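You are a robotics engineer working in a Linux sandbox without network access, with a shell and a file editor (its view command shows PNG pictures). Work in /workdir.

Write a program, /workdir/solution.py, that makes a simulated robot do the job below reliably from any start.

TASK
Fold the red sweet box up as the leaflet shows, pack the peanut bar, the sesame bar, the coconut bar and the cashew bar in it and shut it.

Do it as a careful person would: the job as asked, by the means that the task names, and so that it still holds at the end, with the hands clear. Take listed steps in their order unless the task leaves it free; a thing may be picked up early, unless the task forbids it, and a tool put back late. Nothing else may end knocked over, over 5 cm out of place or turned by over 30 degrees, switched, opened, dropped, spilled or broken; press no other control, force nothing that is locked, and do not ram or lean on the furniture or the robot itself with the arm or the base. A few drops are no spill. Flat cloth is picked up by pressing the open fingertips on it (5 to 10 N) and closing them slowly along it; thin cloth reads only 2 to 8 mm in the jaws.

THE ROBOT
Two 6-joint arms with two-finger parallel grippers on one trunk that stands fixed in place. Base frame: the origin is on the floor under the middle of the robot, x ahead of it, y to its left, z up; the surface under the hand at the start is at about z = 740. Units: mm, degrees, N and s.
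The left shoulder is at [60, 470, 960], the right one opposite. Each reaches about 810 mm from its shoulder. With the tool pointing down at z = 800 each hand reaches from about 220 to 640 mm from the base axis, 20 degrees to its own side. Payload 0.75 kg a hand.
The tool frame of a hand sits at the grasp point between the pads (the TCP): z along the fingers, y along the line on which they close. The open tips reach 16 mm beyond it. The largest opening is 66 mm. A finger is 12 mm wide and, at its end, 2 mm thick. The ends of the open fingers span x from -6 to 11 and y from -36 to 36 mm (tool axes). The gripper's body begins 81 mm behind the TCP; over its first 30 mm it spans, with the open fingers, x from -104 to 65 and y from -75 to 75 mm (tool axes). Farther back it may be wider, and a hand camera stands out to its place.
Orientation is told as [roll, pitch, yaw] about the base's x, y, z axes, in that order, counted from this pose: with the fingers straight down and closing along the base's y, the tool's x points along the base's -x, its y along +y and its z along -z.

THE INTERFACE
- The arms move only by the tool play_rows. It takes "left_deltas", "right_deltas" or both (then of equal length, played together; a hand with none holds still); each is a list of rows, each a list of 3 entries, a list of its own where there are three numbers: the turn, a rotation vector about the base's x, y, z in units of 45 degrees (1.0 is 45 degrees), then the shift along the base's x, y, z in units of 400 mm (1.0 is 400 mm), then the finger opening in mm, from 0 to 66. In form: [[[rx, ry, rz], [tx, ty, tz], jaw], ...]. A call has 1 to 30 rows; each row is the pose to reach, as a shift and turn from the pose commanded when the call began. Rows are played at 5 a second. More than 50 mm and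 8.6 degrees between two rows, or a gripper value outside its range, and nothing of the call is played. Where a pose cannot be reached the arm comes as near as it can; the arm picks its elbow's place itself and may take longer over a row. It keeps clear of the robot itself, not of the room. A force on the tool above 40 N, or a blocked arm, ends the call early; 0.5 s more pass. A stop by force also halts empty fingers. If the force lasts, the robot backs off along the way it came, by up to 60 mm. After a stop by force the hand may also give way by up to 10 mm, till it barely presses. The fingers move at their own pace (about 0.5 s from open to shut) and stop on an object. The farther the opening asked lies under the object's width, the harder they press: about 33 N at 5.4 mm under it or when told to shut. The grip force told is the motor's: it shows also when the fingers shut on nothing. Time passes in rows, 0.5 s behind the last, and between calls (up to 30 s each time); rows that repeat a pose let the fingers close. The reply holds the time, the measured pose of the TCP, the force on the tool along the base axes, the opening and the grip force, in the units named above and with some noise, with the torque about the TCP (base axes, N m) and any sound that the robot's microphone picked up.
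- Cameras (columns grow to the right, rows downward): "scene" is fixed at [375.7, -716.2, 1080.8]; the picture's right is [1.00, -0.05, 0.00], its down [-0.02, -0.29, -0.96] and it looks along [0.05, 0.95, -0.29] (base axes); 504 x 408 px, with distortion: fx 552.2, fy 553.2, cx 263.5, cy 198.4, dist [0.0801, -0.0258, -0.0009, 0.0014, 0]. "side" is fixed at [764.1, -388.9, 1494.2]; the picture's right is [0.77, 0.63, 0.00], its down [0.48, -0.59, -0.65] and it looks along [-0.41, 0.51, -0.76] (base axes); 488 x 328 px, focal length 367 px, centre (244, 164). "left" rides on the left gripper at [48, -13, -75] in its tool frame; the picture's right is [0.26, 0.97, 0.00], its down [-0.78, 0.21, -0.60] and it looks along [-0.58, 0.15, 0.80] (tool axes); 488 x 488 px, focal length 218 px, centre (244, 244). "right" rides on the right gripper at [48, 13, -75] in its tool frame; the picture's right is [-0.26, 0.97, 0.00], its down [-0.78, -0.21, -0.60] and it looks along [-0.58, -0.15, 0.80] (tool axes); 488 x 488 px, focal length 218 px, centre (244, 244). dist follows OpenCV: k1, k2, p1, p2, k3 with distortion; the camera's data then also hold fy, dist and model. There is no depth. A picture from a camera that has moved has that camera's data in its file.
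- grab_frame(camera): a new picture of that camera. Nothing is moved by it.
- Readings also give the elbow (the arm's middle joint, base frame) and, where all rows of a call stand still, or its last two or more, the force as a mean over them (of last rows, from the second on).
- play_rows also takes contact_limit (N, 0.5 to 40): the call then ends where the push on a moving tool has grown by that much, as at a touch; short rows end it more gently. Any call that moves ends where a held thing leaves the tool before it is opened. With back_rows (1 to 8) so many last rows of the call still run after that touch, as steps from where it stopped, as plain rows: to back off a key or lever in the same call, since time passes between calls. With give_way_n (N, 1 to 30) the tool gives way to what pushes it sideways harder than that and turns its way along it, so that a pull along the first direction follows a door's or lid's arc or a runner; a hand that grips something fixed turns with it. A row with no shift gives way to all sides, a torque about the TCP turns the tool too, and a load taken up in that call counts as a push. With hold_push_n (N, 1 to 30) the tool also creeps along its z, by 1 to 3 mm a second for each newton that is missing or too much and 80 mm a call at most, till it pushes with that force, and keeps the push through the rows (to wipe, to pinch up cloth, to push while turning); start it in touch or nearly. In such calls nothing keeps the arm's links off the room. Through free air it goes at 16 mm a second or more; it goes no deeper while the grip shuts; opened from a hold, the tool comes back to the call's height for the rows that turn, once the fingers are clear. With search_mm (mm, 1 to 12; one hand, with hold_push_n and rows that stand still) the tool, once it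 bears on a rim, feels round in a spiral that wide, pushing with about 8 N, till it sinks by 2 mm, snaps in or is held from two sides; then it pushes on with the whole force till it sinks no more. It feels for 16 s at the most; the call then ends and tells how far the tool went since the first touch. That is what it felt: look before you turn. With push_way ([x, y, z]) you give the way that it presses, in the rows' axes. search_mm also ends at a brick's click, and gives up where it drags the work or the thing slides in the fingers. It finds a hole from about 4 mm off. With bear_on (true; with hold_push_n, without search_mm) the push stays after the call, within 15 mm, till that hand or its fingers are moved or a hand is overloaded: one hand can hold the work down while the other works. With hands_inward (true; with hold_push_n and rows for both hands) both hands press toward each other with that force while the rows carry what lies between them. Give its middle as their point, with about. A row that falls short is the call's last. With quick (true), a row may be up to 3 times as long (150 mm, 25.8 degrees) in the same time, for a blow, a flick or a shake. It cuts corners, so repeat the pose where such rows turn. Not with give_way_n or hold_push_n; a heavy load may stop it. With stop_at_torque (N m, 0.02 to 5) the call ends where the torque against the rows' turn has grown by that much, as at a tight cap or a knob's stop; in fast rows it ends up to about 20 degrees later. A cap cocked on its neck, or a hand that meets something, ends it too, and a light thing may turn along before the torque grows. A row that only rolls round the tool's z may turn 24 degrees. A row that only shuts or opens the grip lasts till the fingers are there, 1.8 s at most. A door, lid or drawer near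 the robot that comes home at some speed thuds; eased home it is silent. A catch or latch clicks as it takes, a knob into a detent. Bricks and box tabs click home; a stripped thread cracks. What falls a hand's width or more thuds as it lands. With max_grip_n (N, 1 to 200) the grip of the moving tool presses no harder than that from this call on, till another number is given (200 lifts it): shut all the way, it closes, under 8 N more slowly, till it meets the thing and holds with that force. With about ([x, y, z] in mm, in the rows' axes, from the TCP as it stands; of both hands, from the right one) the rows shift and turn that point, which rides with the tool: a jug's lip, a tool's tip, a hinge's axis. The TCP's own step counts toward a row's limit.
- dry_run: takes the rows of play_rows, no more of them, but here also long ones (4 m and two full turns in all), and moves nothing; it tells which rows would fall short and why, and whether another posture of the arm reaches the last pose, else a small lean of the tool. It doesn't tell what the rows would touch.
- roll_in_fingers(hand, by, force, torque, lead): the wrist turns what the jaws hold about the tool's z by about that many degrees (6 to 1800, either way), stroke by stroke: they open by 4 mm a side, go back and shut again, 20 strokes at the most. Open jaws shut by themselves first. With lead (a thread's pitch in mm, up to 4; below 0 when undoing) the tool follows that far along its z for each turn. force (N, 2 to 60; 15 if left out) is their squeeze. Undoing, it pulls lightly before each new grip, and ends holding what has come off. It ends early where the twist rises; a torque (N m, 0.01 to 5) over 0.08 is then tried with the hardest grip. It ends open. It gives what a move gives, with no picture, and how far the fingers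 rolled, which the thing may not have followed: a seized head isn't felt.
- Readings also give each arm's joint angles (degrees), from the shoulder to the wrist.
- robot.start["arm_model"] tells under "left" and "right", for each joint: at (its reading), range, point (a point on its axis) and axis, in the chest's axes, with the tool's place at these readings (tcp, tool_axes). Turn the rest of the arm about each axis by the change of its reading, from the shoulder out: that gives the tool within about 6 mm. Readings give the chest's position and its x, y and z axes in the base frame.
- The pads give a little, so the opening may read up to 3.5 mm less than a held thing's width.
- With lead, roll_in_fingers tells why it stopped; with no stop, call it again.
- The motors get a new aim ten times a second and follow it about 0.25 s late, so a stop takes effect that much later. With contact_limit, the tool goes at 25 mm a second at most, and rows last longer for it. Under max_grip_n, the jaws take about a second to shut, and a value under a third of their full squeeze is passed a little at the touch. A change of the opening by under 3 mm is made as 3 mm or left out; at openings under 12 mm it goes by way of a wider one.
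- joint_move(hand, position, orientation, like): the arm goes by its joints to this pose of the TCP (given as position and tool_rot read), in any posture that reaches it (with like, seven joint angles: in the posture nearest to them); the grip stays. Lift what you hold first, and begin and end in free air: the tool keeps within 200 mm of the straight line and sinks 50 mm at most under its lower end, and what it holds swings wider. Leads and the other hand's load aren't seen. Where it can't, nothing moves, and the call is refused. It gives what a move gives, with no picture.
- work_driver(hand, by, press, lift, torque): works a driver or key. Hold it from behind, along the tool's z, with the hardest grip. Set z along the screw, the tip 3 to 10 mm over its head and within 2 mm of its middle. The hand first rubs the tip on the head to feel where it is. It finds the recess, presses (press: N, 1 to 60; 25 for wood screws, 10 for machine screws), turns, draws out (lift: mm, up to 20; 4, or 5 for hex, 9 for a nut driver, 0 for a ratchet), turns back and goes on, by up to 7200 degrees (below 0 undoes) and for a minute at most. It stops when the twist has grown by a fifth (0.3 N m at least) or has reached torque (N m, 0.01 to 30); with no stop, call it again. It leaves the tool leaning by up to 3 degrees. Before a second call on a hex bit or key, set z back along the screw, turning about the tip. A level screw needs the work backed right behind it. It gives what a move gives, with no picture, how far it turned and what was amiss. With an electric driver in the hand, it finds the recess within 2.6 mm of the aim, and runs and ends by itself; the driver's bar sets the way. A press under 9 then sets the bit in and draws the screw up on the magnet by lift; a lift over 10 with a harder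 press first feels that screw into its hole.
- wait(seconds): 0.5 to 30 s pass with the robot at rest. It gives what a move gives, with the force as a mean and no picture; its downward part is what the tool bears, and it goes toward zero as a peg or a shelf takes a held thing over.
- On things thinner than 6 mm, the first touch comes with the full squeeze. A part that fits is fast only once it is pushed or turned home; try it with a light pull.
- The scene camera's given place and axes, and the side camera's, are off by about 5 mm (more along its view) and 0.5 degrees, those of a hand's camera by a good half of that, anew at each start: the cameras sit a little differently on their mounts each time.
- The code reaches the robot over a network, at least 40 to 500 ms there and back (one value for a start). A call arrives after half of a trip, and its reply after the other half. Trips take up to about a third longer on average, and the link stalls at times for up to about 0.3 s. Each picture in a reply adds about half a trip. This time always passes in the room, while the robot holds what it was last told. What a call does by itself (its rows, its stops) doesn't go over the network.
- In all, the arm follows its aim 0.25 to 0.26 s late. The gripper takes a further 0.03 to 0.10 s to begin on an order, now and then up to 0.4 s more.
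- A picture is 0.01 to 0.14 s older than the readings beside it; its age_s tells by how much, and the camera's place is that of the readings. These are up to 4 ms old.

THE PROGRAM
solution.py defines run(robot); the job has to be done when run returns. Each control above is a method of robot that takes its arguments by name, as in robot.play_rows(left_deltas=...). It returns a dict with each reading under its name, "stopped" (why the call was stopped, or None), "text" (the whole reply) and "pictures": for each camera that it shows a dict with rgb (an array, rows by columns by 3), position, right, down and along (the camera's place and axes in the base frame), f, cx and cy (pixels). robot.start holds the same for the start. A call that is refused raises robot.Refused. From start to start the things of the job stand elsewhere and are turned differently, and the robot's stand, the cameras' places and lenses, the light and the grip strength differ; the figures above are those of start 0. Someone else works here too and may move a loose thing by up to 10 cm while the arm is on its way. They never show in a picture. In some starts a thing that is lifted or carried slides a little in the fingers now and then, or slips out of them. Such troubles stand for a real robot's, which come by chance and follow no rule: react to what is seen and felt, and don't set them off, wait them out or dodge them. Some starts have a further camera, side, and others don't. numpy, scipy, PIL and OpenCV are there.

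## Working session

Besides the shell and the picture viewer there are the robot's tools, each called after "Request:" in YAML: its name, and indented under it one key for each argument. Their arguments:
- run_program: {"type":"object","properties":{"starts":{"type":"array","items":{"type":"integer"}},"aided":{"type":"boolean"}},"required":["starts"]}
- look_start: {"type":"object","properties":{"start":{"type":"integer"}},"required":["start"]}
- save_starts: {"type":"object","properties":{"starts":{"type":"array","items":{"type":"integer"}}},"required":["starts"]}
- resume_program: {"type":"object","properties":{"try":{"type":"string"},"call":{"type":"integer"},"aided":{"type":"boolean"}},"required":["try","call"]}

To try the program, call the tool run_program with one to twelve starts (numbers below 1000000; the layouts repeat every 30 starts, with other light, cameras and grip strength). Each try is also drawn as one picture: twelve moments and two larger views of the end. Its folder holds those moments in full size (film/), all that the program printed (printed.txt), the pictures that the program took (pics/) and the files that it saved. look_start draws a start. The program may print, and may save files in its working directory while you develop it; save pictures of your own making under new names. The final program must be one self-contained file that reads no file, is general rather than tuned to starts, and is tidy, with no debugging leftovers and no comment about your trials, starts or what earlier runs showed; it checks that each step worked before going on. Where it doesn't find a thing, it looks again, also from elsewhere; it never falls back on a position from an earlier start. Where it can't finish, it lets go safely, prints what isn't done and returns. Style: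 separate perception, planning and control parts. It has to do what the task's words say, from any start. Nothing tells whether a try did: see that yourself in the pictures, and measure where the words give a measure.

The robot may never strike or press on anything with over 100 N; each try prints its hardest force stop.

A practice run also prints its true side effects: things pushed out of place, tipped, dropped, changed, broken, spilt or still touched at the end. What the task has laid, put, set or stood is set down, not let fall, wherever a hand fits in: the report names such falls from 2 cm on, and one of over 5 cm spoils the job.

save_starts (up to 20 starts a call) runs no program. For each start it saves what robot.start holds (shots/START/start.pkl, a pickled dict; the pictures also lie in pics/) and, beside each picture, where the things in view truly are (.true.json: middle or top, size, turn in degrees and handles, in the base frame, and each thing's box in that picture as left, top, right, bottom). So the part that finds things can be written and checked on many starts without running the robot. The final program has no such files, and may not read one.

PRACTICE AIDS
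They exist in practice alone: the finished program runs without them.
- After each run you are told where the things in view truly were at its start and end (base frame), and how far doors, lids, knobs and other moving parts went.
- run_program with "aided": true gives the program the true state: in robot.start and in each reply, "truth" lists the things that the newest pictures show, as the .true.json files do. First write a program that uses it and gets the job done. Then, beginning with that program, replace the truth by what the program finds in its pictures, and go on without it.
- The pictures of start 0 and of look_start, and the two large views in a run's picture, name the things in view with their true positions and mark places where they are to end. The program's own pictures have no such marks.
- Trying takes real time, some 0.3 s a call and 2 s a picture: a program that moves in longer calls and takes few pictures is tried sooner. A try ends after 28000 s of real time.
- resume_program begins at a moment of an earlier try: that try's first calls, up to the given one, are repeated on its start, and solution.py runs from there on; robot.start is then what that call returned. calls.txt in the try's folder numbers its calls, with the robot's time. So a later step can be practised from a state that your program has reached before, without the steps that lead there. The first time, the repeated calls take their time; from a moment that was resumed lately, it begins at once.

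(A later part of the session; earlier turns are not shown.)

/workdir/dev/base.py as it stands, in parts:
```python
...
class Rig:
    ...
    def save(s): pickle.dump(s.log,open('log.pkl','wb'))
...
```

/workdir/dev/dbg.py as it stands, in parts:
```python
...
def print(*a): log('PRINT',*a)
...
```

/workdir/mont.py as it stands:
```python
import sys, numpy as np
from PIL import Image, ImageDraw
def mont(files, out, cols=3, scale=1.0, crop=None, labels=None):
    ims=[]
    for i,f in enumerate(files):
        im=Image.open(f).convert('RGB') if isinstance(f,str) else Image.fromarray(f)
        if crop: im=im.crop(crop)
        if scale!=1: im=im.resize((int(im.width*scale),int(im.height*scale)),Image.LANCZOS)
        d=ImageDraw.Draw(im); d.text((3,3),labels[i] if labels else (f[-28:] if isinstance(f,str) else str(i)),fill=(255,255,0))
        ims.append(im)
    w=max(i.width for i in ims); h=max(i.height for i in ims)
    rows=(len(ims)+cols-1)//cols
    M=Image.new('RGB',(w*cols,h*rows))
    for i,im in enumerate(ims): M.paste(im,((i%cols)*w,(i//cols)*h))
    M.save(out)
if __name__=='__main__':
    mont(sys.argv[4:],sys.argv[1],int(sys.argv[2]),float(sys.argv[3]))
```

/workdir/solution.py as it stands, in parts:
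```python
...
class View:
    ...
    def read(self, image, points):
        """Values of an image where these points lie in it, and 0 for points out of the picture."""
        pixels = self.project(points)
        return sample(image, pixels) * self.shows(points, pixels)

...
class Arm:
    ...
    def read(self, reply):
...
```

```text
truly, at the start (base frame, mm): red sweet box middle [413.0, 86.0, 742.0], turned -157.0 degrees; peanut bar middle [277.0, 374.0, 748.0], turned -94.0 degrees; red sweet box inside top [414.0, 85.0, 743.0], turned -157.0 degrees; sesame bar middle [458.0, 350.0, 748.0], turned 40.0 degrees; coconut bar middle [417.0, -222.0, 748.0], turned 44.0 degrees; cashew bar middle [270.0, -119.0, 748.0], turned -73.0 degrees; red sweet box right lid wing middle [374.0, -108.0, 742.0], turned to 0.0 degrees (shut 90.0, open 0.0); red sweet box right back ear middle [333.0, -37.0, 742.0], turned to 0.0 degrees (shut 90.0, open 0.0); red sweet box right side middle [301.0, 39.0, 742.0], turned to -0.0 degrees (shut 90.0, open 0.0); red sweet box lid middle [476.0, -62.0, 742.0], turned to 0.0 degrees (shut 90.0, open 0.0); red sweet box back wall middle [446.0, 10.0, 742.0], turned to -0.0 degrees (shut 90.0, open 0.0); red sweet box inner wall middle [362.0, 206.0, 742.0], turned to 0.0 degrees (shut 90.0, open 0.0); white dumpling middle [378.0, 514.0, 759.0], turned 52.0 degrees; yellow dumpling middle [436.0, 512.0, 759.0], turned 123.0 degrees; red sweet box lid flap middle [505.0, -130.0, 742.0], turned to -0.0 degrees (shut 90.0, open 0.0); white dumpling middle [320.0, 512.0, 759.0], turned -51.0 degrees
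truly, at the end (base frame, mm): red sweet box middle [336.0, -4.0, 741.0], turned -7.0 degrees; peanut bar middle [267.0, 11.0, 751.0], turned -98.0 degrees; red sweet box inside top [336.0, -2.0, 743.0], turned -7.0 degrees; sesame bar middle [308.0, 0.0, 751.0], turned 78.0 degrees; coconut bar middle [347.0, -6.0, 751.0], turned 77.0 degrees; cashew bar middle [398.0, -10.0, 751.0], turned -97.0 degrees; red sweet box wall top middle [329.0, -63.0, 783.0], turned to 89.1 degrees (shut 90.0, open 0.0); red sweet box front wall middle [328.0, -67.0, 762.0], turned to 89.2 degrees (shut 90.0, open 0.0); red sweet box back wall middle [344.0, 59.0, 762.0], turned to 87.0 degrees (shut 90.0, open 0.0); red sweet box inner wall middle [329.0, -59.0, 763.0], turned to 89.9 degrees (shut 90.0, open 0.0); red sweet box lid flap middle [330.0, -55.0, 764.0], turned to 85.5 degrees (shut 90.0, open 0.0); red sweet box left back ear middle [266.0, 65.0, 762.0], turned to 89.3 degrees (shut 90.0, open 0.0); red sweet box right front ear middle [404.0, -73.0, 762.0], turned to 89.5 degrees (shut 90.0, open 0.0); red sweet box left front ear middle [253.0, -54.0, 762.0], turned to 89.5 degrees (shut 90.0, open 0.0); red sweet box right back ear middle [421.0, 45.0, 762.0], turned to 89.3 degrees (shut 90.0, open 0.0); red sweet box lid middle [337.0, 3.0, 782.0], turned to 93.9 degrees (shut 90.0, open 0.0)
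truly, parts that move: red sweet box right lid wing turns from 90 (shut) to 0 (open) degrees: 0 at the start, -0.2 to 159.8 on the way, 94.2 at the end; red sweet box right back ear turns from 90 (shut) to 0 (open) degrees: 0 at the start, -26.5 to 135.3 on the way, 89.3 at the end; red sweet box right side turns from 90 (shut) to 0 (open) degrees: -0 at the start, -0 to 145.5 on the way, 89.2 at the end; red sweet box lid turns from 90 (shut) to 0 (open) degrees: 0 at the start, 0 to 93.9 on the way, 93.9 at the end; red sweet box back wall turns from 90 (shut) to 0 (open) degrees: -0 at the start, -0.2 to 90.7 on the way, 87 at the end; red sweet box inner wall turns from 90 (shut) to 0 (open) degrees: 0 at the start, 0 to 128.4 on the way, 89.9 at the end; red sweet box lid flap turns from 90 (shut) to 0 (open) degrees: -0 at the start, -14.5 to 113.6 on the way, 85.5 at the end; red sweet box wall top turns from 90 (shut) to 0 (open) degrees: 0 at the start, 0 to 93.9 on the way, 89.1 at the end
Trouble in move_bar: the cashew bar slipped from the fingers
The box is folded, packed and shut.

start 129: the program ran to its end; ended at 1517 s after 712 calls; force stops 0; side effects: none; picture: runs/071_start129/film.png
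truly, at the start (base frame, mm): red sweet box middle [366.0, 148.0, 741.0], turned -127.0 degrees; peanut bar middle [487.0, 382.0, 748.0], turned 98.0 degrees; red sweet box inside top [367.0, 147.0, 743.0], turned -127.0 degrees; sesame bar middle [329.0, 418.0, 748.0], turned -82.0 degrees; coconut bar middle [301.0, -80.0, 748.0], turned 129.0 degrees; cashew bar middle [527.0, -116.0, 748.0], turned 160.0 degrees; red sweet box left front ear middle [371.0, 296.0, 741.0], turned to -0.0 degrees (shut 90.0, open 0.0); yellow dumpling middle [386.0, 562.0, 759.0], turned 123.0 degrees; red sweet box left side middle [439.0, 245.0, 741.0], turned to 0.0 degrees (shut 90.0, open 0.0); yellow dumpling middle [443.0, 563.0, 759.0], turned 42.0 degrees; white dumpling middle [328.0, 564.0, 759.0], turned 52.0 degrees; white dumpling middle [270.0, 562.0, 759.0], turned -51.0 degrees; red sweet box right side middle [292.0, 50.0, 741.0], turned to 0.0 degrees (shut 90.0, open 0.0); red sweet box right back ear middle [358.0, 1.0, 741.0], turned to 0.0 degrees (shut 90.0, open 0.0); red sweet box inner wall middle [261.0, 226.0, 741.0], turned to 0.0 degrees (shut 90.0, open 0.0); red sweet box wall top middle [280.0, 212.0, 741.0], turned to -0.0 degrees (shut 90.0, open 0.0)
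truly, at the end (base frame, mm): red sweet box middle [342.0, 3.0, 741.0], turned -7.0 degrees; peanut bar middle [278.0, 17.0, 751.0], turned 83.0 degrees; red sweet box inside top [342.0, 5.0, 743.0], turned -7.0 degrees; sesame bar middle [318.0, 9.0, 751.0], turned -101.0 degrees; coconut bar middle [358.0, 1.0, 751.0], turned 80.0 degrees; cashew bar middle [405.0, -7.0, 751.0], turned -97.0 degrees; red sweet box wall top middle [334.0, -56.0, 783.0], turned to 88.5 degrees (shut 90.0, open 0.0); red sweet box front wall middle [334.0, -59.0, 762.0], turned to 89.2 degrees (shut 90.0, open 0.0); red sweet box back wall middle [349.0, 66.0, 762.0], turned to 87.0 degrees (shut 90.0, open 0.0); red sweet box inner wall middle [335.0, -52.0, 763.0], turned to 90.5 degrees (shut 90.0, open 0.0); red sweet box left back ear middle [271.0, 72.0, 762.0], turned to 89.3 degrees (shut 90.0, open 0.0); red sweet box lid flap middle [335.0, -48.0, 764.0], turned to 85.3 degrees (shut 90.0, open 0.0); red sweet box right front ear middle [410.0, -65.0, 762.0], turned to 89.5 degrees (shut 90.0, open 0.0); red sweet box left front ear middle [259.0, -47.0, 762.0], turned to 89.5 degrees (shut 90.0, open 0.0); red sweet box right back ear middle [427.0, 52.0, 762.0], turned to 89.3 degrees (shut 90.0, open 0.0); red sweet box lid middle [343.0, 10.0, 781.0], turned to 94.1 degrees (shut 90.0, open 0.0)
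truly, parts that move: red sweet box left front ear turns from 90 (shut) to 0 (open) degrees: -0 at the start, -37.7 to 136.1 on the way, 89.5 at the end; red sweet box left side turns from 90 (shut) to 0 (open) degrees: 0 at the start, 0 to 148.8 on the way, 89.2 at the end; red sweet box right side turns from 90 (shut) to 0 (open) degrees: 0 at the start, 0 to 143.4 on the way, 89.2 at the end; red sweet box right back ear turns from 90 (shut) to 0 (open) degrees: 0 at the start, -20.8 to 135.1 on the way, 89.3 at the end; red sweet box inner wall turns from 90 (shut) to 0 (open) degrees: 0 at the start, 0 to 127.6 on the way, 90.5 at the end; red sweet box wall top turns from 90 (shut) to 0 (open) degrees: -0 at the start, -0 to 93.8 on the way, 88.5 at the end; red sweet box right lid wing turns from 90 (shut) to 0 (open) degrees: 0 at the start, -0.4 to 162.3 on the way, 94.7 at the end; red sweet box right front ear turns from 90 (shut) to 0 (open) degrees: -0 at the start, -20.8 to 135.6 on the way, 89.5 at the end
The box is folded, packed and shut.

start 132: the program ran to its end; ended at 1362 s after 664 calls; force stops 0; side effects: none; picture: runs/071_start132/film.png
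truly, at the start (base frame, mm): red sweet box middle [353.0, 50.0, 741.0], turned -106.0 degrees; peanut bar middle [467.0, 269.0, 748.0], turned -23.0 degrees; red sweet box inside top [355.0, 50.0, 743.0], turned -106.0 degrees; sesame bar middle [563.0, 250.0, 748.0], turned 79.0 degrees; coconut bar middle [259.0, -171.0, 748.0], turned -124.0 degrees; cashew bar middle [601.0, -224.0, 748.0], turned -32.0 degrees; red sweet box left side middle [387.0, 168.0, 741.0], turned to 0.0 degrees (shut 90.0, open 0.0); red sweet box left front ear middle [305.0, 191.0, 741.0], turned to -0.0 degrees (shut 90.0, open 0.0); red sweet box left back ear middle [466.0, 144.0, 741.0], turned to 0.0 degrees (shut 90.0, open 0.0); red sweet box front wall middle [273.0, 73.0, 741.0], turned to -0.0 degrees (shut 90.0, open 0.0); red sweet box wall top middle [250.0, 80.0, 741.0], turned to -0.0 degrees (shut 90.0, open 0.0); red sweet box back wall middle [433.0, 27.0, 741.0], turned to -0.0 degrees (shut 90.0, open 0.0); red sweet box inner wall middle [228.0, 86.0, 741.0], turned to -0.0 degrees (shut 90.0, open 0.0); red sweet box left lid wing middle [541.0, 112.0, 741.0], turned to 0.0 degrees (shut 90.0, open 0.0); red sweet box lid middle [508.0, 5.0, 741.0], turned to -0.0 degrees (shut 90.0, open 0.0); red sweet box right side middle [319.0, -67.0, 741.0], turned to 0.0 degrees (shut 90.0, open 0.0)
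truly, at the end (base frame, mm): red sweet box middle [336.0, -3.0, 741.0], turned -6.0 degrees; peanut bar middle [270.0, 7.0, 751.0], turned 84.0 degrees; red sweet box inside top [336.0, -1.0, 743.0], turned -6.0 degrees; sesame bar middle [311.0, 2.0, 751.0], turned 81.0 degrees; coconut bar middle [346.0, -2.0, 751.0], turned 80.0 degrees; cashew bar middle [397.0, -3.0, 751.0], turned 81.0 degrees; red sweet box wall top middle [329.0, -62.0, 783.0], turned to 88.4 degrees (shut 90.0, open 0.0); red sweet box back wall middle [343.0, 61.0, 762.0], turned to 87.1 degrees (shut 90.0, open 0.0); red sweet box front wall middle [329.0, -65.0, 762.0], turned to 89.2 degrees (shut 90.0, open 0.0); red sweet box inner wall middle [330.0, -58.0, 763.0], turned to 90.6 degrees (shut 90.0, open 0.0); red sweet box left back ear middle [265.0, 65.0, 762.0], turned to 89.3 degrees (shut 90.0, open 0.0); red sweet box lid flap middle [330.0, -54.0, 763.0], turned to 84.8 degrees (shut 90.0, open 0.0); red sweet box right front ear middle [405.0, -70.0, 762.0], turned to 89.5 degrees (shut 90.0, open 0.0); red sweet box left front ear middle [254.0, -53.0, 762.0], turned to 89.5 degrees (shut 90.0, open 0.0); red sweet box right back ear middle [420.0, 48.0, 762.0], turned to 89.3 degrees (shut 90.0, open 0.0); red sweet box lid middle [337.0, 4.0, 781.0], turned to 94.6 degrees (shut 90.0, open 0.0)
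truly, parts that move: red sweet box left side turns from 90 (shut) to 0 (open) degrees: 0 at the start, 0 to 146.9 on the way, 89.3 at the end; red sweet box left front ear turns from 90 (shut) to 0 (open) degrees: -0 at the start, -29.6 to 135.7 on the way, 89.5 at the end; red sweet box left back ear turns from 90 (shut) to 0 (open) degrees: 0 at the start, -29.5 to 135.8 on the way, 89.3 at the end; red sweet box front wall turns from 90 (shut) to 0 (open) degrees: -0 at the start, -0.1 to 90.7 on the way, 89.2 at the end; red sweet box wall top turns from 90 (shut) to 0 (open) degrees: -0 at the start, -0 to 93.9 on the way, 88.4 at the end; red sweet box back wall turns from 90 (shut) to 0 (open) degrees: -0 at the start, -0.2 to 90.7 on the way, 87.1 at the end; red sweet box inner wall turns from 90 (shut) to 0 (open) degrees: -0 at the start, -0 to 127.8 on the way, 90.6 at the end; red sweet box left lid wing turns from 90 (shut) to 0 (open) degrees: 0 at the start, -0.1 to 162.8 on the way, 91.8 at the end
The box is folded, packed and shut.

start 144: the program ran to its end; ended at 1455 s after 756 calls; force stops 1, the hardest at 42 N; side effects: none; picture: runs/071_start144/film.png
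truly, at the start (base frame, mm): red sweet box middle [308.0, 132.0, 742.0], turned -124.0 degrees; peanut bar middle [291.0, 320.0, 750.0], turned 15.0 degrees; red sweet box inside top [309.0, 131.0, 743.0], turned -124.0 degrees; sesame bar middle [497.0, 400.0, 748.0], turned -92.0 degrees; coconut bar middle [528.0, -85.0, 748.0], turned -143.0 degrees; cashew bar middle [359.0, -91.0, 750.0], turned -90.0 degrees; red sweet box left side middle [376.0, 234.0, 741.0], turned to -0.0 degrees (shut 90.0, open 0.0); red sweet box left front ear middle [305.0, 281.0, 741.0], turned to -0.0 degrees (shut 90.0, open 0.0); red sweet box right back ear middle [308.0, -15.0, 742.0], turned to 0.0 degrees (shut 90.0, open 0.0); red sweet box right side middle [240.0, 31.0, 742.0], turned to -0.0 degrees (shut 90.0, open 0.0); red sweet box left back ear middle [444.0, 187.0, 742.0], turned to 0.0 degrees (shut 90.0, open 0.0); red sweet box right lid wing middle [381.0, -52.0, 741.0], turned to -0.0 degrees (shut 90.0, open 0.0); red sweet box back wall middle [377.0, 86.0, 742.0], turned to 0.0 degrees (shut 90.0, open 0.0); red sweet box right front ear middle [169.0, 78.0, 742.0], turned to -0.0 degrees (shut 90.0, open 0.0); red sweet box front wall middle [238.0, 179.0, 742.0], turned to 0.0 degrees (shut 90.0, open 0.0); red sweet box lid middle [442.0, 42.0, 742.0], turned to -0.0 degrees (shut 90.0, open 0.0)
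truly, at the end (base frame, mm): red sweet box middle [343.0, -8.0, 741.0], turned -6.0 degrees; peanut bar middle [281.0, 4.0, 751.0], turned -95.0 degrees; red sweet box inside top [343.0, -7.0, 743.0], turned -6.0 degrees; sesame bar middle [321.0, -2.0, 751.0], turned -99.0 degrees; coconut bar middle [359.0, -4.0, 751.0], turned -95.0 degrees; cashew bar middle [407.0, -7.0, 751.0], turned -97.0 degrees; red sweet box wall top middle [336.0, -68.0, 783.0], turned to 89.0 degrees (shut 90.0, open 0.0); red sweet box front wall middle [336.0, -71.0, 762.0], turned to 89.2 degrees (shut 90.0, open 0.0); red sweet box inner wall middle [337.0, -64.0, 763.0], turned to 90.0 degrees (shut 90.0, open 0.0); red sweet box back wall middle [349.0, 55.0, 762.0], turned to 87.0 degrees (shut 90.0, open 0.0); red sweet box lid flap middle [337.0, -59.0, 764.0], turned to 85.5 degrees (shut 90.0, open 0.0); red sweet box left back ear middle [271.0, 59.0, 762.0], turned to 89.3 degrees (shut 90.0, open 0.0); red sweet box left front ear middle [261.0, -59.0, 762.0], turned to 89.5 degrees (shut 90.0, open 0.0); red sweet box right back ear middle [427.0, 42.0, 762.0], turned to 89.3 degrees (shut 90.0, open 0.0); red sweet box lid middle [343.0, -1.0, 782.0], turned to 93.9 degrees (shut 90.0, open 0.0); red sweet box left lid wing middle [248.0, 7.0, 767.0], turned to 96.6 degrees (shut 90.0, open 0.0)
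truly, parts that move: red sweet box left side turns from 90 (shut) to 0 (open) degrees: -0 at the start, -0 to 147.5 on the way, 89.2 at the end; red sweet box left front ear turns from 90 (shut) to 0 (open) degrees: -0 at the start, -32.1 to 135.5 on the way, 89.5 at the end; red sweet box right back ear turns from 90 (shut) to 0 (open) degrees: 0 at the start, -29.7 to 134.8 on the way, 89.3 at the end; red sweet box right side turns from 90 (shut) to 0 (open) degrees: -0 at the start, -0 to 146.9 on the way, 89.2 at the end; red sweet box left back ear turns from 90 (shut) to 0 (open) degrees: 0 at the start, -32 to 135.5 on the way, 89.3 at the end; red sweet box right lid wing turns from 90 (shut) to 0 (open) degrees: -0 at the start, -0.2 to 165.6 on the way, 94.5 at the end; red sweet box back wall turns from 90 (shut) to 0 (open) degrees: 0 at the start, -0.1 to 90.7 on the way, 87 at the end; red sweet box right front ear turns from 90 (shut) to 0 (open) degrees: -0 at the start, -29.8 to 135.7 on the way, 89.5 at the end
Trouble in break_edge: stopped in row 4 (left hand): the force on the tool passed its limit at 42 N (the readings are from after the stop); the commanded pose is now the measured one
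The box is folded, packed and shut.
```

```bash
cd /workdir; for s in 125 126; do ls runs/071_start$s; ls runs/071_start$s/film; ls runs/071_start$s/pics | grep png | tail -32 | tr '\n' ' '; echo; done
```

```text
calls.txt
film
film.png
pics
printed.txt
solution.py
00_0s.png
01_98s.png
02_308s.png
03_495s.png
04_670s.png
05_832s.png
06_984s.png
07_1144s.png
08_1177s.png
09_1210s.png
10_1266s.png
11_1325s.png
635_left.png 636_scene.png 638_right.png 639_scene.png 646_right.png 647_scene.png 654_right.png 656_right.png 657_left.png 658_scene.png 660_right.png 661_scene.png 667_right.png 668_scene.png 674_right.png 676_right.png 677_left.png 678_scene.png 680_right.png 681_scene.png 690_right.png 692_right.png 693_scene.png 708_right.png 710_right.png 711_scene.png 712_right.png 725_right.png 726_left.png 729_right.png 730_left.png 731_scene.png 
calls.txt
film
film.png
pics
printed.txt
solution.py
00_0s.png
01_115s.png
02_385s.png
03_605s.png
04_788s.png
05_987s.png
06_1158s.png
07_1325s.png
08_1352s.png
09_1397s.png
10_1469s.png
11_1536s.png
650_right.png 651_scene.png 653_right.png 654_scene.png 661_right.png 662_scene.png 670_right.png 672_right.png 673_left.png 674_scene.png 676_right.png 677_scene.png 684_right.png 685_scene.png 691_right.png 693_right.png 694_left.png 695_scene.png 697_right.png 698_scene.png 709_right.png 711_right.png 712_scene.png 727_right.png 729_right.png 730_scene.png 731_right.png 742_right.png 743_left.png 746_right.png 747_left.png 748_scene.png 
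```

View /workdir/runs/071_start125/film.png

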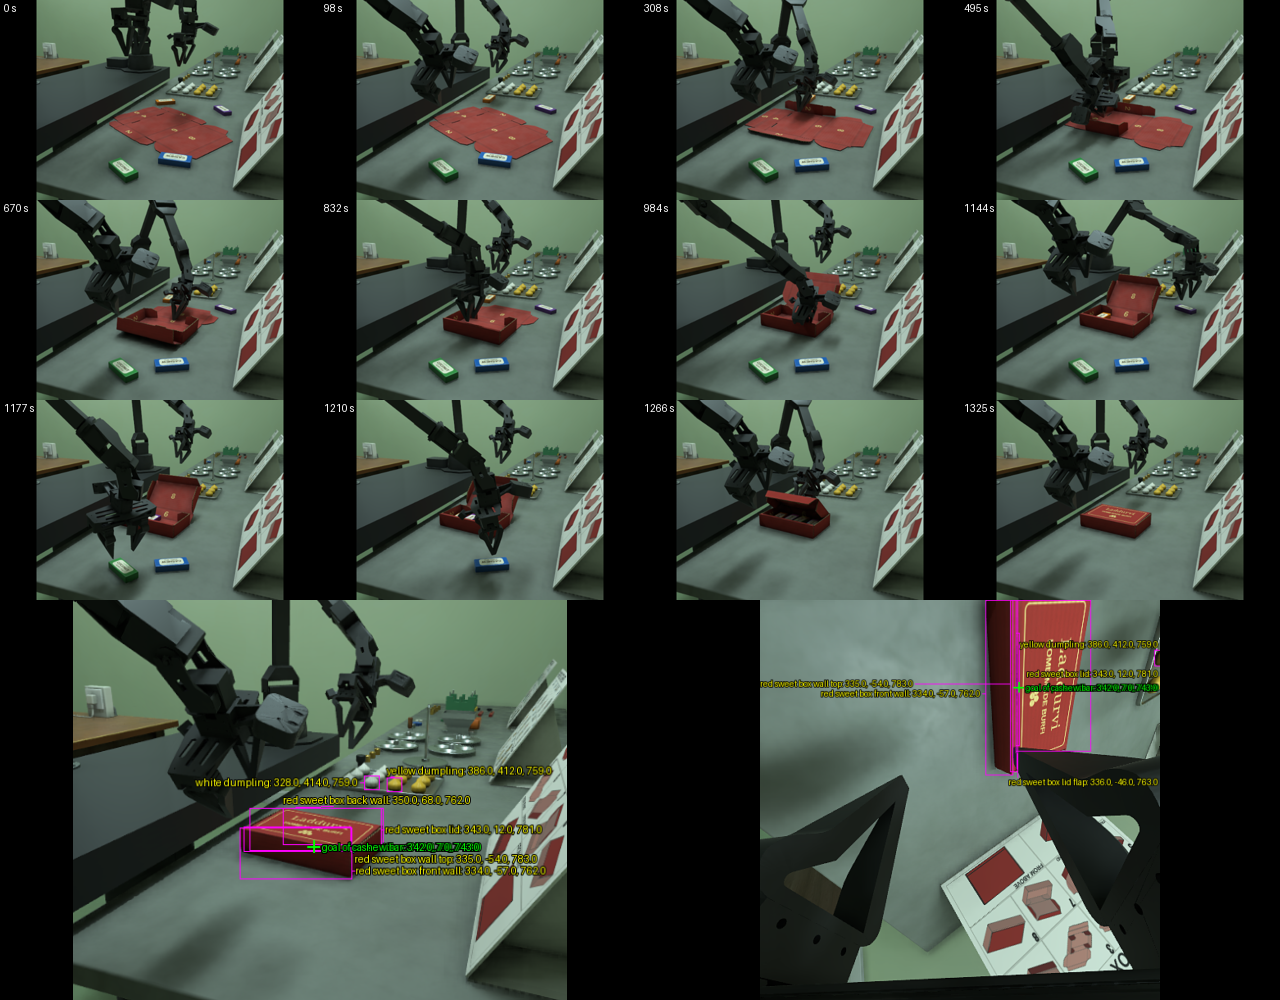

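```bash
cd /workdir; python3 mont.py tmp/in.png 4 0.65 runs/071_start125/pics/{674_right,676_right,677_left,678_scene}.png runs/071_start126/pics/{691_right,693_right,694_left,695_scene}.png
python3 - <<'E'
from PIL import Image, ImageDraw
import glob
S=[119,120,121,123,124,125,126,127,128,129,132,144]
M=Image.new('RGB',(4*336,3*272))
for k,s in enumerate(S):
    f=sorted(glob.glob(f'/workdir/runs/071_start{s}/film/*.png'))[-1]
    im=Image.open(f).convert('RGB').resize((336,272)); ImageDraw.Draw(im).text((4,4),str(s),fill=(255,255,0))
    M.paste(im,(k%4*336,k//4*272))
M.save('/workdir/tmp/ends.png')
E
cat runs/071_start*/printed.txt | sort | uniq -c | cut -c1-200; cmp solution.py runs/071_start144/solution.py && echo same
```

```text
     12 The box is folded, packed and shut.
      1 Trouble in break_edge: stopped in row 4 (left hand): the force on the tool passed its limit at 42 N (the readings are from after the stop); the commanded pose is now the measured one
      1 Trouble in move_bar: the cashew bar slipped from the fingers
      1 Trouble in park: the coconut bar slipped from the fingers
same
```

View /workdir/tmp/in.png

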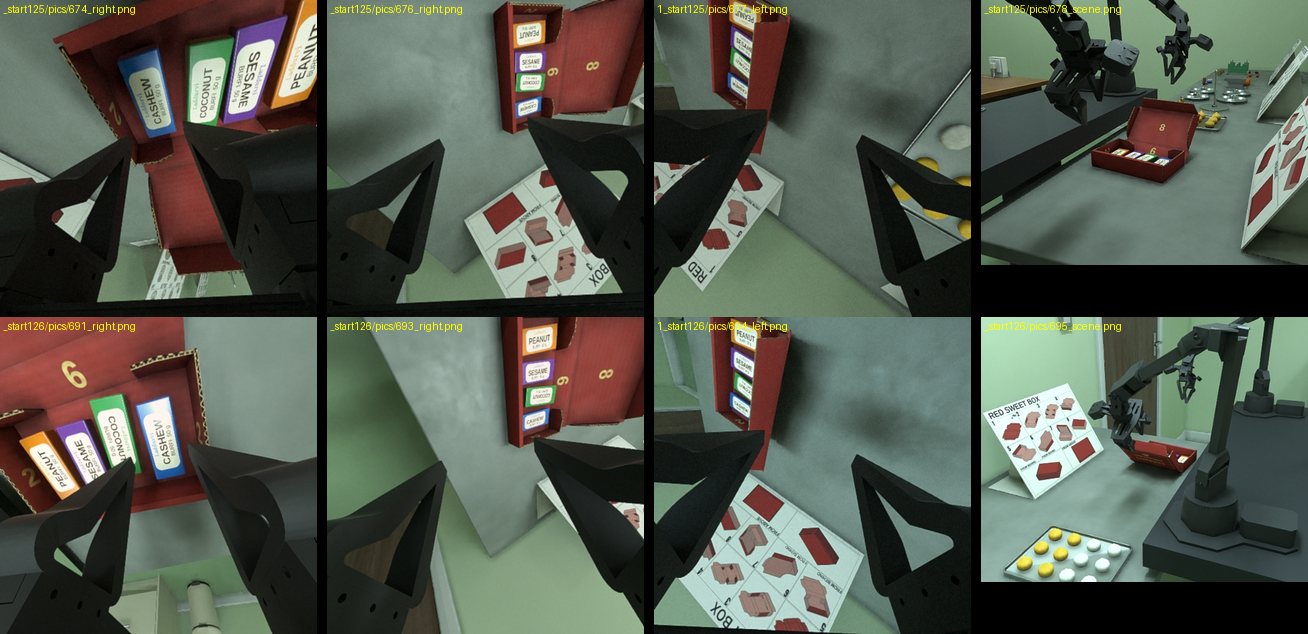

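View /workdir/tmp/ends.png

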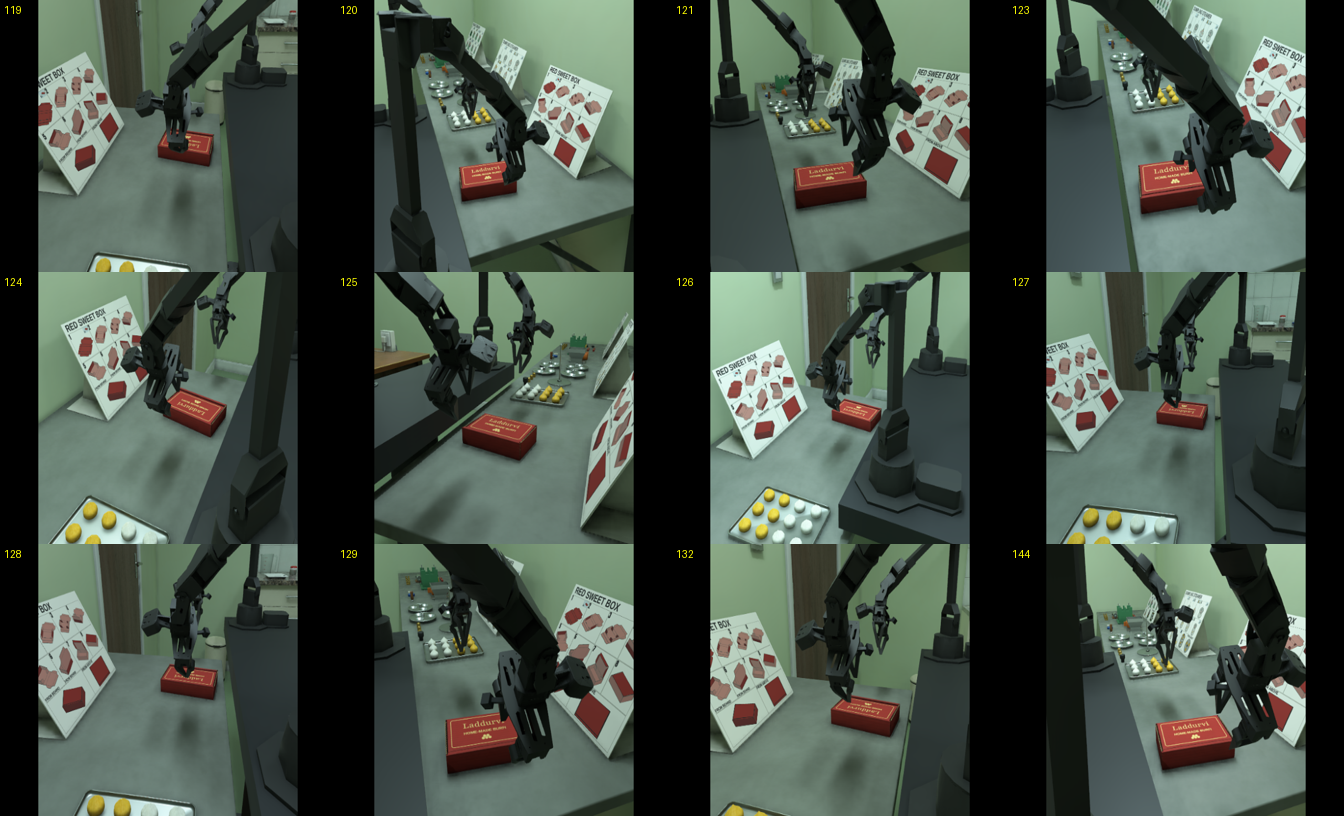

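```bash
cd /workdir; sed -n 1,30p solution.py; grep -n "#" solution.py | cut -c1-150; grep -n "print(" solution.py; grep -niE "trial|debug|start [0-9]|earlier|layout|practice|aided|todo" solution.py
python3 - <<'E'
import ast,re,collections
src=open('/workdir/solution.py').read(); t=ast.parse(src)
words=collections.Counter(re.findall(r'[A-Za-z_]\w*',src))
names=[n.name for n in ast.walk(t) if isinstance(n,(ast.FunctionDef,ast.ClassDef))]
for n in t.body:
    if isinstance(n,ast.Assign):
        names+=[x.id for tg in n.targets for x in ast.walk(tg) if isinstance(x,ast.Name)]
    if isinstance(n,(ast.Import,ast.ImportFrom)): names+=[(a.asname or a.name).split('.')[0] for a in n.names]
print('unused:',[n for n in names if words[n]<2 and not n.startswith('__')])
E
```

```text
"""Fold the red sweet box as the leaflet shows, pack the four bars in it and shut it.

Parts: models (box, hand, arm), perception, control, planning, the job.
Units: mm, degrees, N.  Box axes: u towards the lid, v to the left, w up.
"""
from contextlib import suppress

import cv2
import numpy as np
from scipy.ndimage import map_coordinates
from scipy.optimize import minimize
from scipy.spatial import cKDTree
from scipy.spatial.transform import Rotation

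HANDS = ("left", "right")
SIGN = {"left": 1, "right": -1}
OTHER = {"left": "right", "right": "left"}
TABLE = 740.0
UP = np.array([0.0, 0.0, 1.0])
DOWNWARD = np.diag([-1.0, 1.0, -1.0])
FLIP = np.array([1.0, -1.0, 1.0])
DEG = np.pi / 180


class Trouble(Exception):
    """An action did not go as planned."""


SETBACKS = (Trouble, ValueError)  # the second is what numpy raises when a fit has nothing to go on

29:SETBACKS = (Trouble, ValueError)  # the second is what numpy raises when a fit has nothing to go on
86:# ======================================================================== models
267:BAR_LIMIT = 89.0  # how far from the box's middle a bar may reach without lying under a wing of the lid
354:# ==================================================================== perception
988:# ======================================================================= control
1301:# ====================================================================== planning
1658:# ======================================================================== skills
2387:# ======================================================================= the job
2408:            print(f"Trouble in {action.__name__}: {trouble}")
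2553:        print("The box is folded, packed and shut.")
2555:        print(f"Giving up, because {trouble}. Not done: {', '.join(job.to_do)}.")
2559:            print(f"A hand could not draw back: {further}")
588:            trials = [box.moved(*box.place + step * way) for way in ways]
589:            scores = [agreement(trial, views) for trial in trials]
592:            box, best = trials[np.argmax(scores)], max(scores)
615:            trials = [s for s in state + steps[:, None] * way if ((s[slots] > least) & (s[slots] < 115)).all()]
616:            state = max(trials, key=worth, default=state)
unused: []
```

Request:
run_program:
  starts: [134,137,140,142,147,152,160,133,136,141,143,148]

```text
start 134: the program ran to its end; ended at 1435 s after 680 calls; force stops 0; side effects: none; picture: runs/072_start134/film.png
truly, at the start (base frame, mm): red sweet box middle [292.0, -32.0, 741.0], turned -82.0 degrees; peanut bar middle [351.0, 216.0, 748.0], turned 150.0 degrees; red sweet box inside top [293.0, -32.0, 743.0], turned -82.0 degrees; sesame bar middle [505.0, 206.0, 748.0], turned 44.0 degrees; coconut bar middle [394.0, -333.0, 748.0], turned -15.0 degrees; cashew bar middle [296.0, -227.0, 748.0], turned -158.0 degrees; red sweet box right back ear middle [390.0, -142.0, 741.0], turned to 0.0 degrees (shut 90.0, open 0.0); red sweet box right lid wing middle [469.0, -121.0, 741.0], turned to 0.0 degrees (shut 90.0, open 0.0); red sweet box right side middle [308.0, -154.0, 741.0], turned to 0.0 degrees (shut 90.0, open 0.0); red sweet box left back ear middle [357.0, 99.0, 741.0], turned to 0.0 degrees (shut 90.0, open 0.0); red sweet box left side middle [275.0, 89.0, 741.0], turned to 0.0 degrees (shut 90.0, open 0.0); red sweet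 box left lid wing middle [439.0, 101.0, 741.0], turned to 0.0 degrees (shut 90.0, open 0.0); red sweet box left front ear middle [191.0, 77.0, 741.0], turned to 0.0 degrees (shut 90.0, open 0.0); red sweet box right front ear middle [224.0, -165.0, 741.0], turned to -0.0 degrees (shut 90.0, open 0.0); red sweet box back wall middle [374.0, -21.0, 741.0], turned to -0.0 degrees (shut 90.0, open 0.0); red sweet box lid middle [451.0, -11.0, 741.0], turned to -0.0 degrees (shut 90.0, open 0.0)
truly, at the end (base frame, mm): red sweet box middle [331.0, -1.0, 741.0], turned -174.0 degrees; peanut bar middle [397.0, 3.0, 751.0], turned -89.0 degrees; red sweet box inside top [331.0, -2.0, 743.0], turned -174.0 degrees; sesame bar middle [355.0, 6.0, 751.0], turned 94.0 degrees; coconut bar middle [320.0, -9.0, 751.0], turned 95.0 degrees; cashew bar middle [269.0, -9.0, 751.0], turned -86.0 degrees; red sweet box wall top middle [325.0, 59.0, 783.0], turned to 88.4 degrees (shut 90.0, open 0.0); red sweet box back wall middle [337.0, -64.0, 762.0], turned to 87.1 degrees (shut 90.0, open 0.0); red sweet box front wall middle [325.0, 62.0, 762.0], turned to 89.2 degrees (shut 90.0, open 0.0); red sweet box inner wall middle [326.0, 55.0, 763.0], turned to 90.6 degrees (shut 90.0, open 0.0); red sweet box lid flap middle [326.0, 50.0, 763.0], turned to 84.9 degrees (shut 90.0, open 0.0); red sweet box right back ear middle [259.0, -68.0, 762.0], turned to 89.3 degrees (shut 90.0, open 0.0); red sweet box left front ear middle [401.0, 66.0, 762.0], turned to 89.5 degrees (shut 90.0, open 0.0); red sweet box right front ear middle [250.0, 51.0, 762.0], turned to 89.5 degrees (shut 90.0, open 0.0); red sweet box left back ear middle [415.0, -52.0, 762.0], turned to 89.3 degrees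 (shut 90.0, open 0.0); red sweet box lid middle [332.0, -8.0, 781.0], turned to 94.6 degrees (shut 90.0, open 0.0)
truly, parts that move: red sweet box right back ear turns from 90 (shut) to 0 (open) degrees: 0 at the start, -27.9 to 135.5 on the way, 89.3 at the end; red sweet box right lid wing turns from 90 (shut) to 0 (open) degrees: 0 at the start, 0 to 163.6 on the way, 95.8 at the end; red sweet box right side turns from 90 (shut) to 0 (open) degrees: 0 at the start, 0 to 146.2 on the way, 89.4 at the end; red sweet box left back ear turns from 90 (shut) to 0 (open) degrees: 0 at the start, -34.3 to 136.1 on the way, 89.3 at the end; red sweet box left side turns from 90 (shut) to 0 (open) degrees: 0 at the start, 0 to 148 on the way, 89.4 at the end; red sweet box left lid wing turns from 90 (shut) to 0 (open) degrees: 0 at the start, -0.2 to 161.1 on the way, 95 at the end; red sweet box left front ear turns from 90 (shut) to 0 (open) degrees: 0 at the start, -34.4 to 136.5 on the way, 89.5 at the end; red sweet box right front ear turns from 90 (shut) to 0 (open) degrees: -0 at the start, -27.9 to 136.2 on the way, 89.5 at the end
The box is folded, packed and shut.

start 137: the program ran to its end; ended at 1403 s after 707 calls; force stops 0; side effects: none; picture: runs/072_start137/film.png
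truly, at the start (base frame, mm): red sweet box middle [400.0, -85.0, 742.0], turned -66.0 degrees; peanut bar middle [541.0, 119.0, 751.0], turned -174.0 degrees; red sweet box inside top [401.0, -84.0, 743.0], turned -66.0 degrees; sesame bar middle [338.0, 170.0, 748.0], turned -6.0 degrees; coconut bar middle [338.0, -301.0, 748.0], turned 26.0 degrees; cashew bar middle [452.0, -342.0, 748.0], turned -92.0 degrees; red sweet box left side middle [349.0, 26.0, 742.0], turned to -0.0 degrees (shut 90.0, open 0.0); red sweet box left back ear middle [425.0, 60.0, 742.0], turned to 0.0 degrees (shut 90.0, open 0.0); red sweet box left front ear middle [272.0, -9.0, 742.0], turned to 0.0 degrees (shut 90.0, open 0.0); red sweet box right front ear middle [373.0, -231.0, 741.0], turned to 0.0 degrees (shut 90.0, open 0.0); red sweet box right side middle [450.0, -196.0, 742.0], turned to 0.0 degrees (shut 90.0, open 0.0); red sweet box left lid wing middle [503.0, 85.0, 741.0], turned to -0.0 degrees (shut 90.0, open 0.0); red sweet box back wall middle [476.0, -50.0, 742.0], turned to 0.0 degrees (shut 90.0, open 0.0); red sweet box front wall middle [324.0, -119.0, 741.0], turned to 0.0 degrees (shut 90.0, open 0.0); red sweet box wall top middle [302.0, -129.0, 741.0], turned to 0.0 degrees (shut 90.0, open 0.0); red sweet box right back ear middle [525.0, -162.0, 742.0], turned to 0.0 degrees (shut 90.0, open 0.0)
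truly, at the end (base frame, mm): red sweet box middle [333.0, -2.0, 741.0], turned -172.0 degrees; peanut bar middle [396.0, 5.0, 751.0], turned 98.0 degrees; red sweet box inside top [333.0, -4.0, 743.0], turned -172.0 degrees; sesame bar middle [356.0, 0.0, 751.0], turned -83.0 degrees; coconut bar middle [322.0, -8.0, 751.0], turned -84.0 degrees; cashew bar middle [272.0, -9.0, 751.0], turned -83.0 degrees; red sweet box wall top middle [325.0, 57.0, 783.0], turned to 88.2 degrees (shut 90.0, open 0.0); red sweet box front wall middle [324.0, 60.0, 762.0], turned to 89.2 degrees (shut 90.0, open 0.0); red sweet box back wall middle [341.0, -65.0, 762.0], turned to 87.1 degrees (shut 90.0, open 0.0); red sweet box inner wall middle [325.0, 53.0, 763.0], turned to 90.8 degrees (shut 90.0, open 0.0); red sweet box right back ear middle [263.0, -72.0, 762.0], turned to 89.3 degrees (shut 90.0, open 0.0); red sweet box lid flap middle [326.0, 48.0, 763.0], turned to 84.9 degrees (shut 90.0, open 0.0); red sweet box left front ear middle [400.0, 67.0, 762.0], turned to 89.5 degrees (shut 90.0, open 0.0); white dumpling middle [370.0, 362.0, 759.0], turned -51.0 degrees; red sweet box right front ear middle [249.0, 46.0, 762.0], turned to 89.5 degrees (shut 90.0, open 0.0); red sweet box left back ear middle [418.0, -51.0, 762.0], turned to 89.3 degrees (shut 90.0, open 0.0)
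truly, parts that move: red sweet box left side turns from 90 (shut) to 0 (open) degrees: -0 at the start, -0 to 146.5 on the way, 89.3 at the end; red sweet box left back ear turns from 90 (shut) to 0 (open) degrees: 0 at the start, -27.9 to 135.7 on the way, 89.3 at the end; red sweet box left front ear turns from 90 (shut) to 0 (open) degrees: 0 at the start, -27.9 to 135.7 on the way, 89.5 at the end; red sweet box right front ear turns from 90 (shut) to 0 (open) degrees: 0 at the start, -28 to 136.5 on the way, 89.5 at the end; red sweet box right side turns from 90 (shut) to 0 (open) degrees: 0 at the start, 0 to 146.5 on the way, 89.3 at the end; red sweet box left lid wing turns from 90 (shut) to 0 (open) degrees: -0 at the start, -0.7 to 161.2 on the way, 93.7 at the end; red sweet box back wall turns from 90 (shut) to 0 (open) degrees: 0 at the start, -0.3 to 90.7 on the way, 87.1 at the end; red sweet box front wall turns from 90 (shut) to 0 (open) degrees: 0 at the start, -0.1 to 90.8 on the way, 89.2 at the end
The box is folded, packed and shut.

start 140: the program ran to its end; ended at 1369 s after 697 calls; force stops 0; side effects: none; picture: runs/072_start140/film.png
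truly, at the start (base frame, mm): red sweet box middle [349.0, -66.0, 741.0], turned -91.0 degrees; peanut bar middle [324.0, 150.0, 748.0], turned 127.0 degrees; red sweet box inside top [351.0, -66.0, 743.0], turned -91.0 degrees; sesame bar middle [482.0, 142.0, 748.0], turned 12.0 degrees; coconut bar middle [248.0, -299.0, 748.0], turned 162.0 degrees; cashew bar middle [486.0, -267.0, 748.0], turned -126.0 degrees; red sweet box left side middle [352.0, 56.0, 741.0], turned to 0.0 degrees (shut 90.0, open 0.0); red sweet box left front ear middle [267.0, 58.0, 741.0], turned to -0.0 degrees (shut 90.0, open 0.0); red sweet box left back ear middle [435.0, 54.0, 741.0], turned to 0.0 degrees (shut 90.0, open 0.0); red sweet box front wall middle [266.0, -64.0, 741.0], turned to -0.0 degrees (shut 90.0, open 0.0); red sweet box back wall middle [433.0, -68.0, 741.0], turned to -0.0 degrees (shut 90.0, open 0.0); red sweet box wall top middle [242.0, -63.0, 741.0], turned to -0.0 degrees (shut 90.0, open 0.0); red sweet box inner wall middle [219.0, -63.0, 741.0], turned to 0.0 degrees (shut 90.0, open 0.0); red sweet box left lid wing middle [516.0, 42.0, 741.0], turned to 0.0 degrees (shut 90.0, open 0.0); red sweet box right side middle [346.0, -188.0, 741.0], turned to 0.0 degrees (shut 90.0, open 0.0); red sweet box right back ear middle [429.0, -190.0, 741.0], turned to 0.0 degrees (shut 90.0, open 0.0)
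truly, at the end (base frame, mm): red sweet box middle [333.0, 2.0, 741.0], turned -171.0 degrees; peanut bar middle [391.0, 4.0, 751.0], turned -86.0 degrees; red sweet box inside top [334.0, 0.0, 743.0], turned -171.0 degrees; sesame bar middle [354.0, 6.0, 751.0], turned -82.0 degrees; cashew bar middle [272.0, -9.0, 751.0], turned -81.0 degrees; red sweet box wall top middle [324.0, 60.0, 783.0], turned to 90.7 degrees (shut 90.0, open 0.0); red sweet box front wall middle [324.0, 64.0, 762.0], turned to 89.3 degrees (shut 90.0, open 0.0); red sweet box back wall middle [343.0, -61.0, 762.0], turned to 87.0 degrees (shut 90.0, open 0.0); red sweet box inner wall middle [325.0, 57.0, 762.0], turned to 88.3 degrees (shut 90.0, open 0.0); white dumpling middle [328.0, 364.0, 759.0], turned 52.0 degrees; red sweet box left front ear middle [399.0, 72.0, 762.0], turned to 89.5 degrees (shut 90.0, open 0.0); red sweet box right back ear middle [265.0, -69.0, 762.0], turned to 89.3 degrees (shut 90.0, open 0.0); red sweet box lid flap middle [325.0, 52.0, 763.0], turned to 85.0 degrees (shut 90.0, open 0.0); yellow dumpling middle [386.0, 362.0, 759.0], turned 123.0 degrees; white dumpling middle [270.0, 362.0, 759.0], turned -51.0 degrees; red sweet box left back ear middle [420.0, -45.0, 762.0], turned to 89.3 degrees (shut 90.0, open 0.0)
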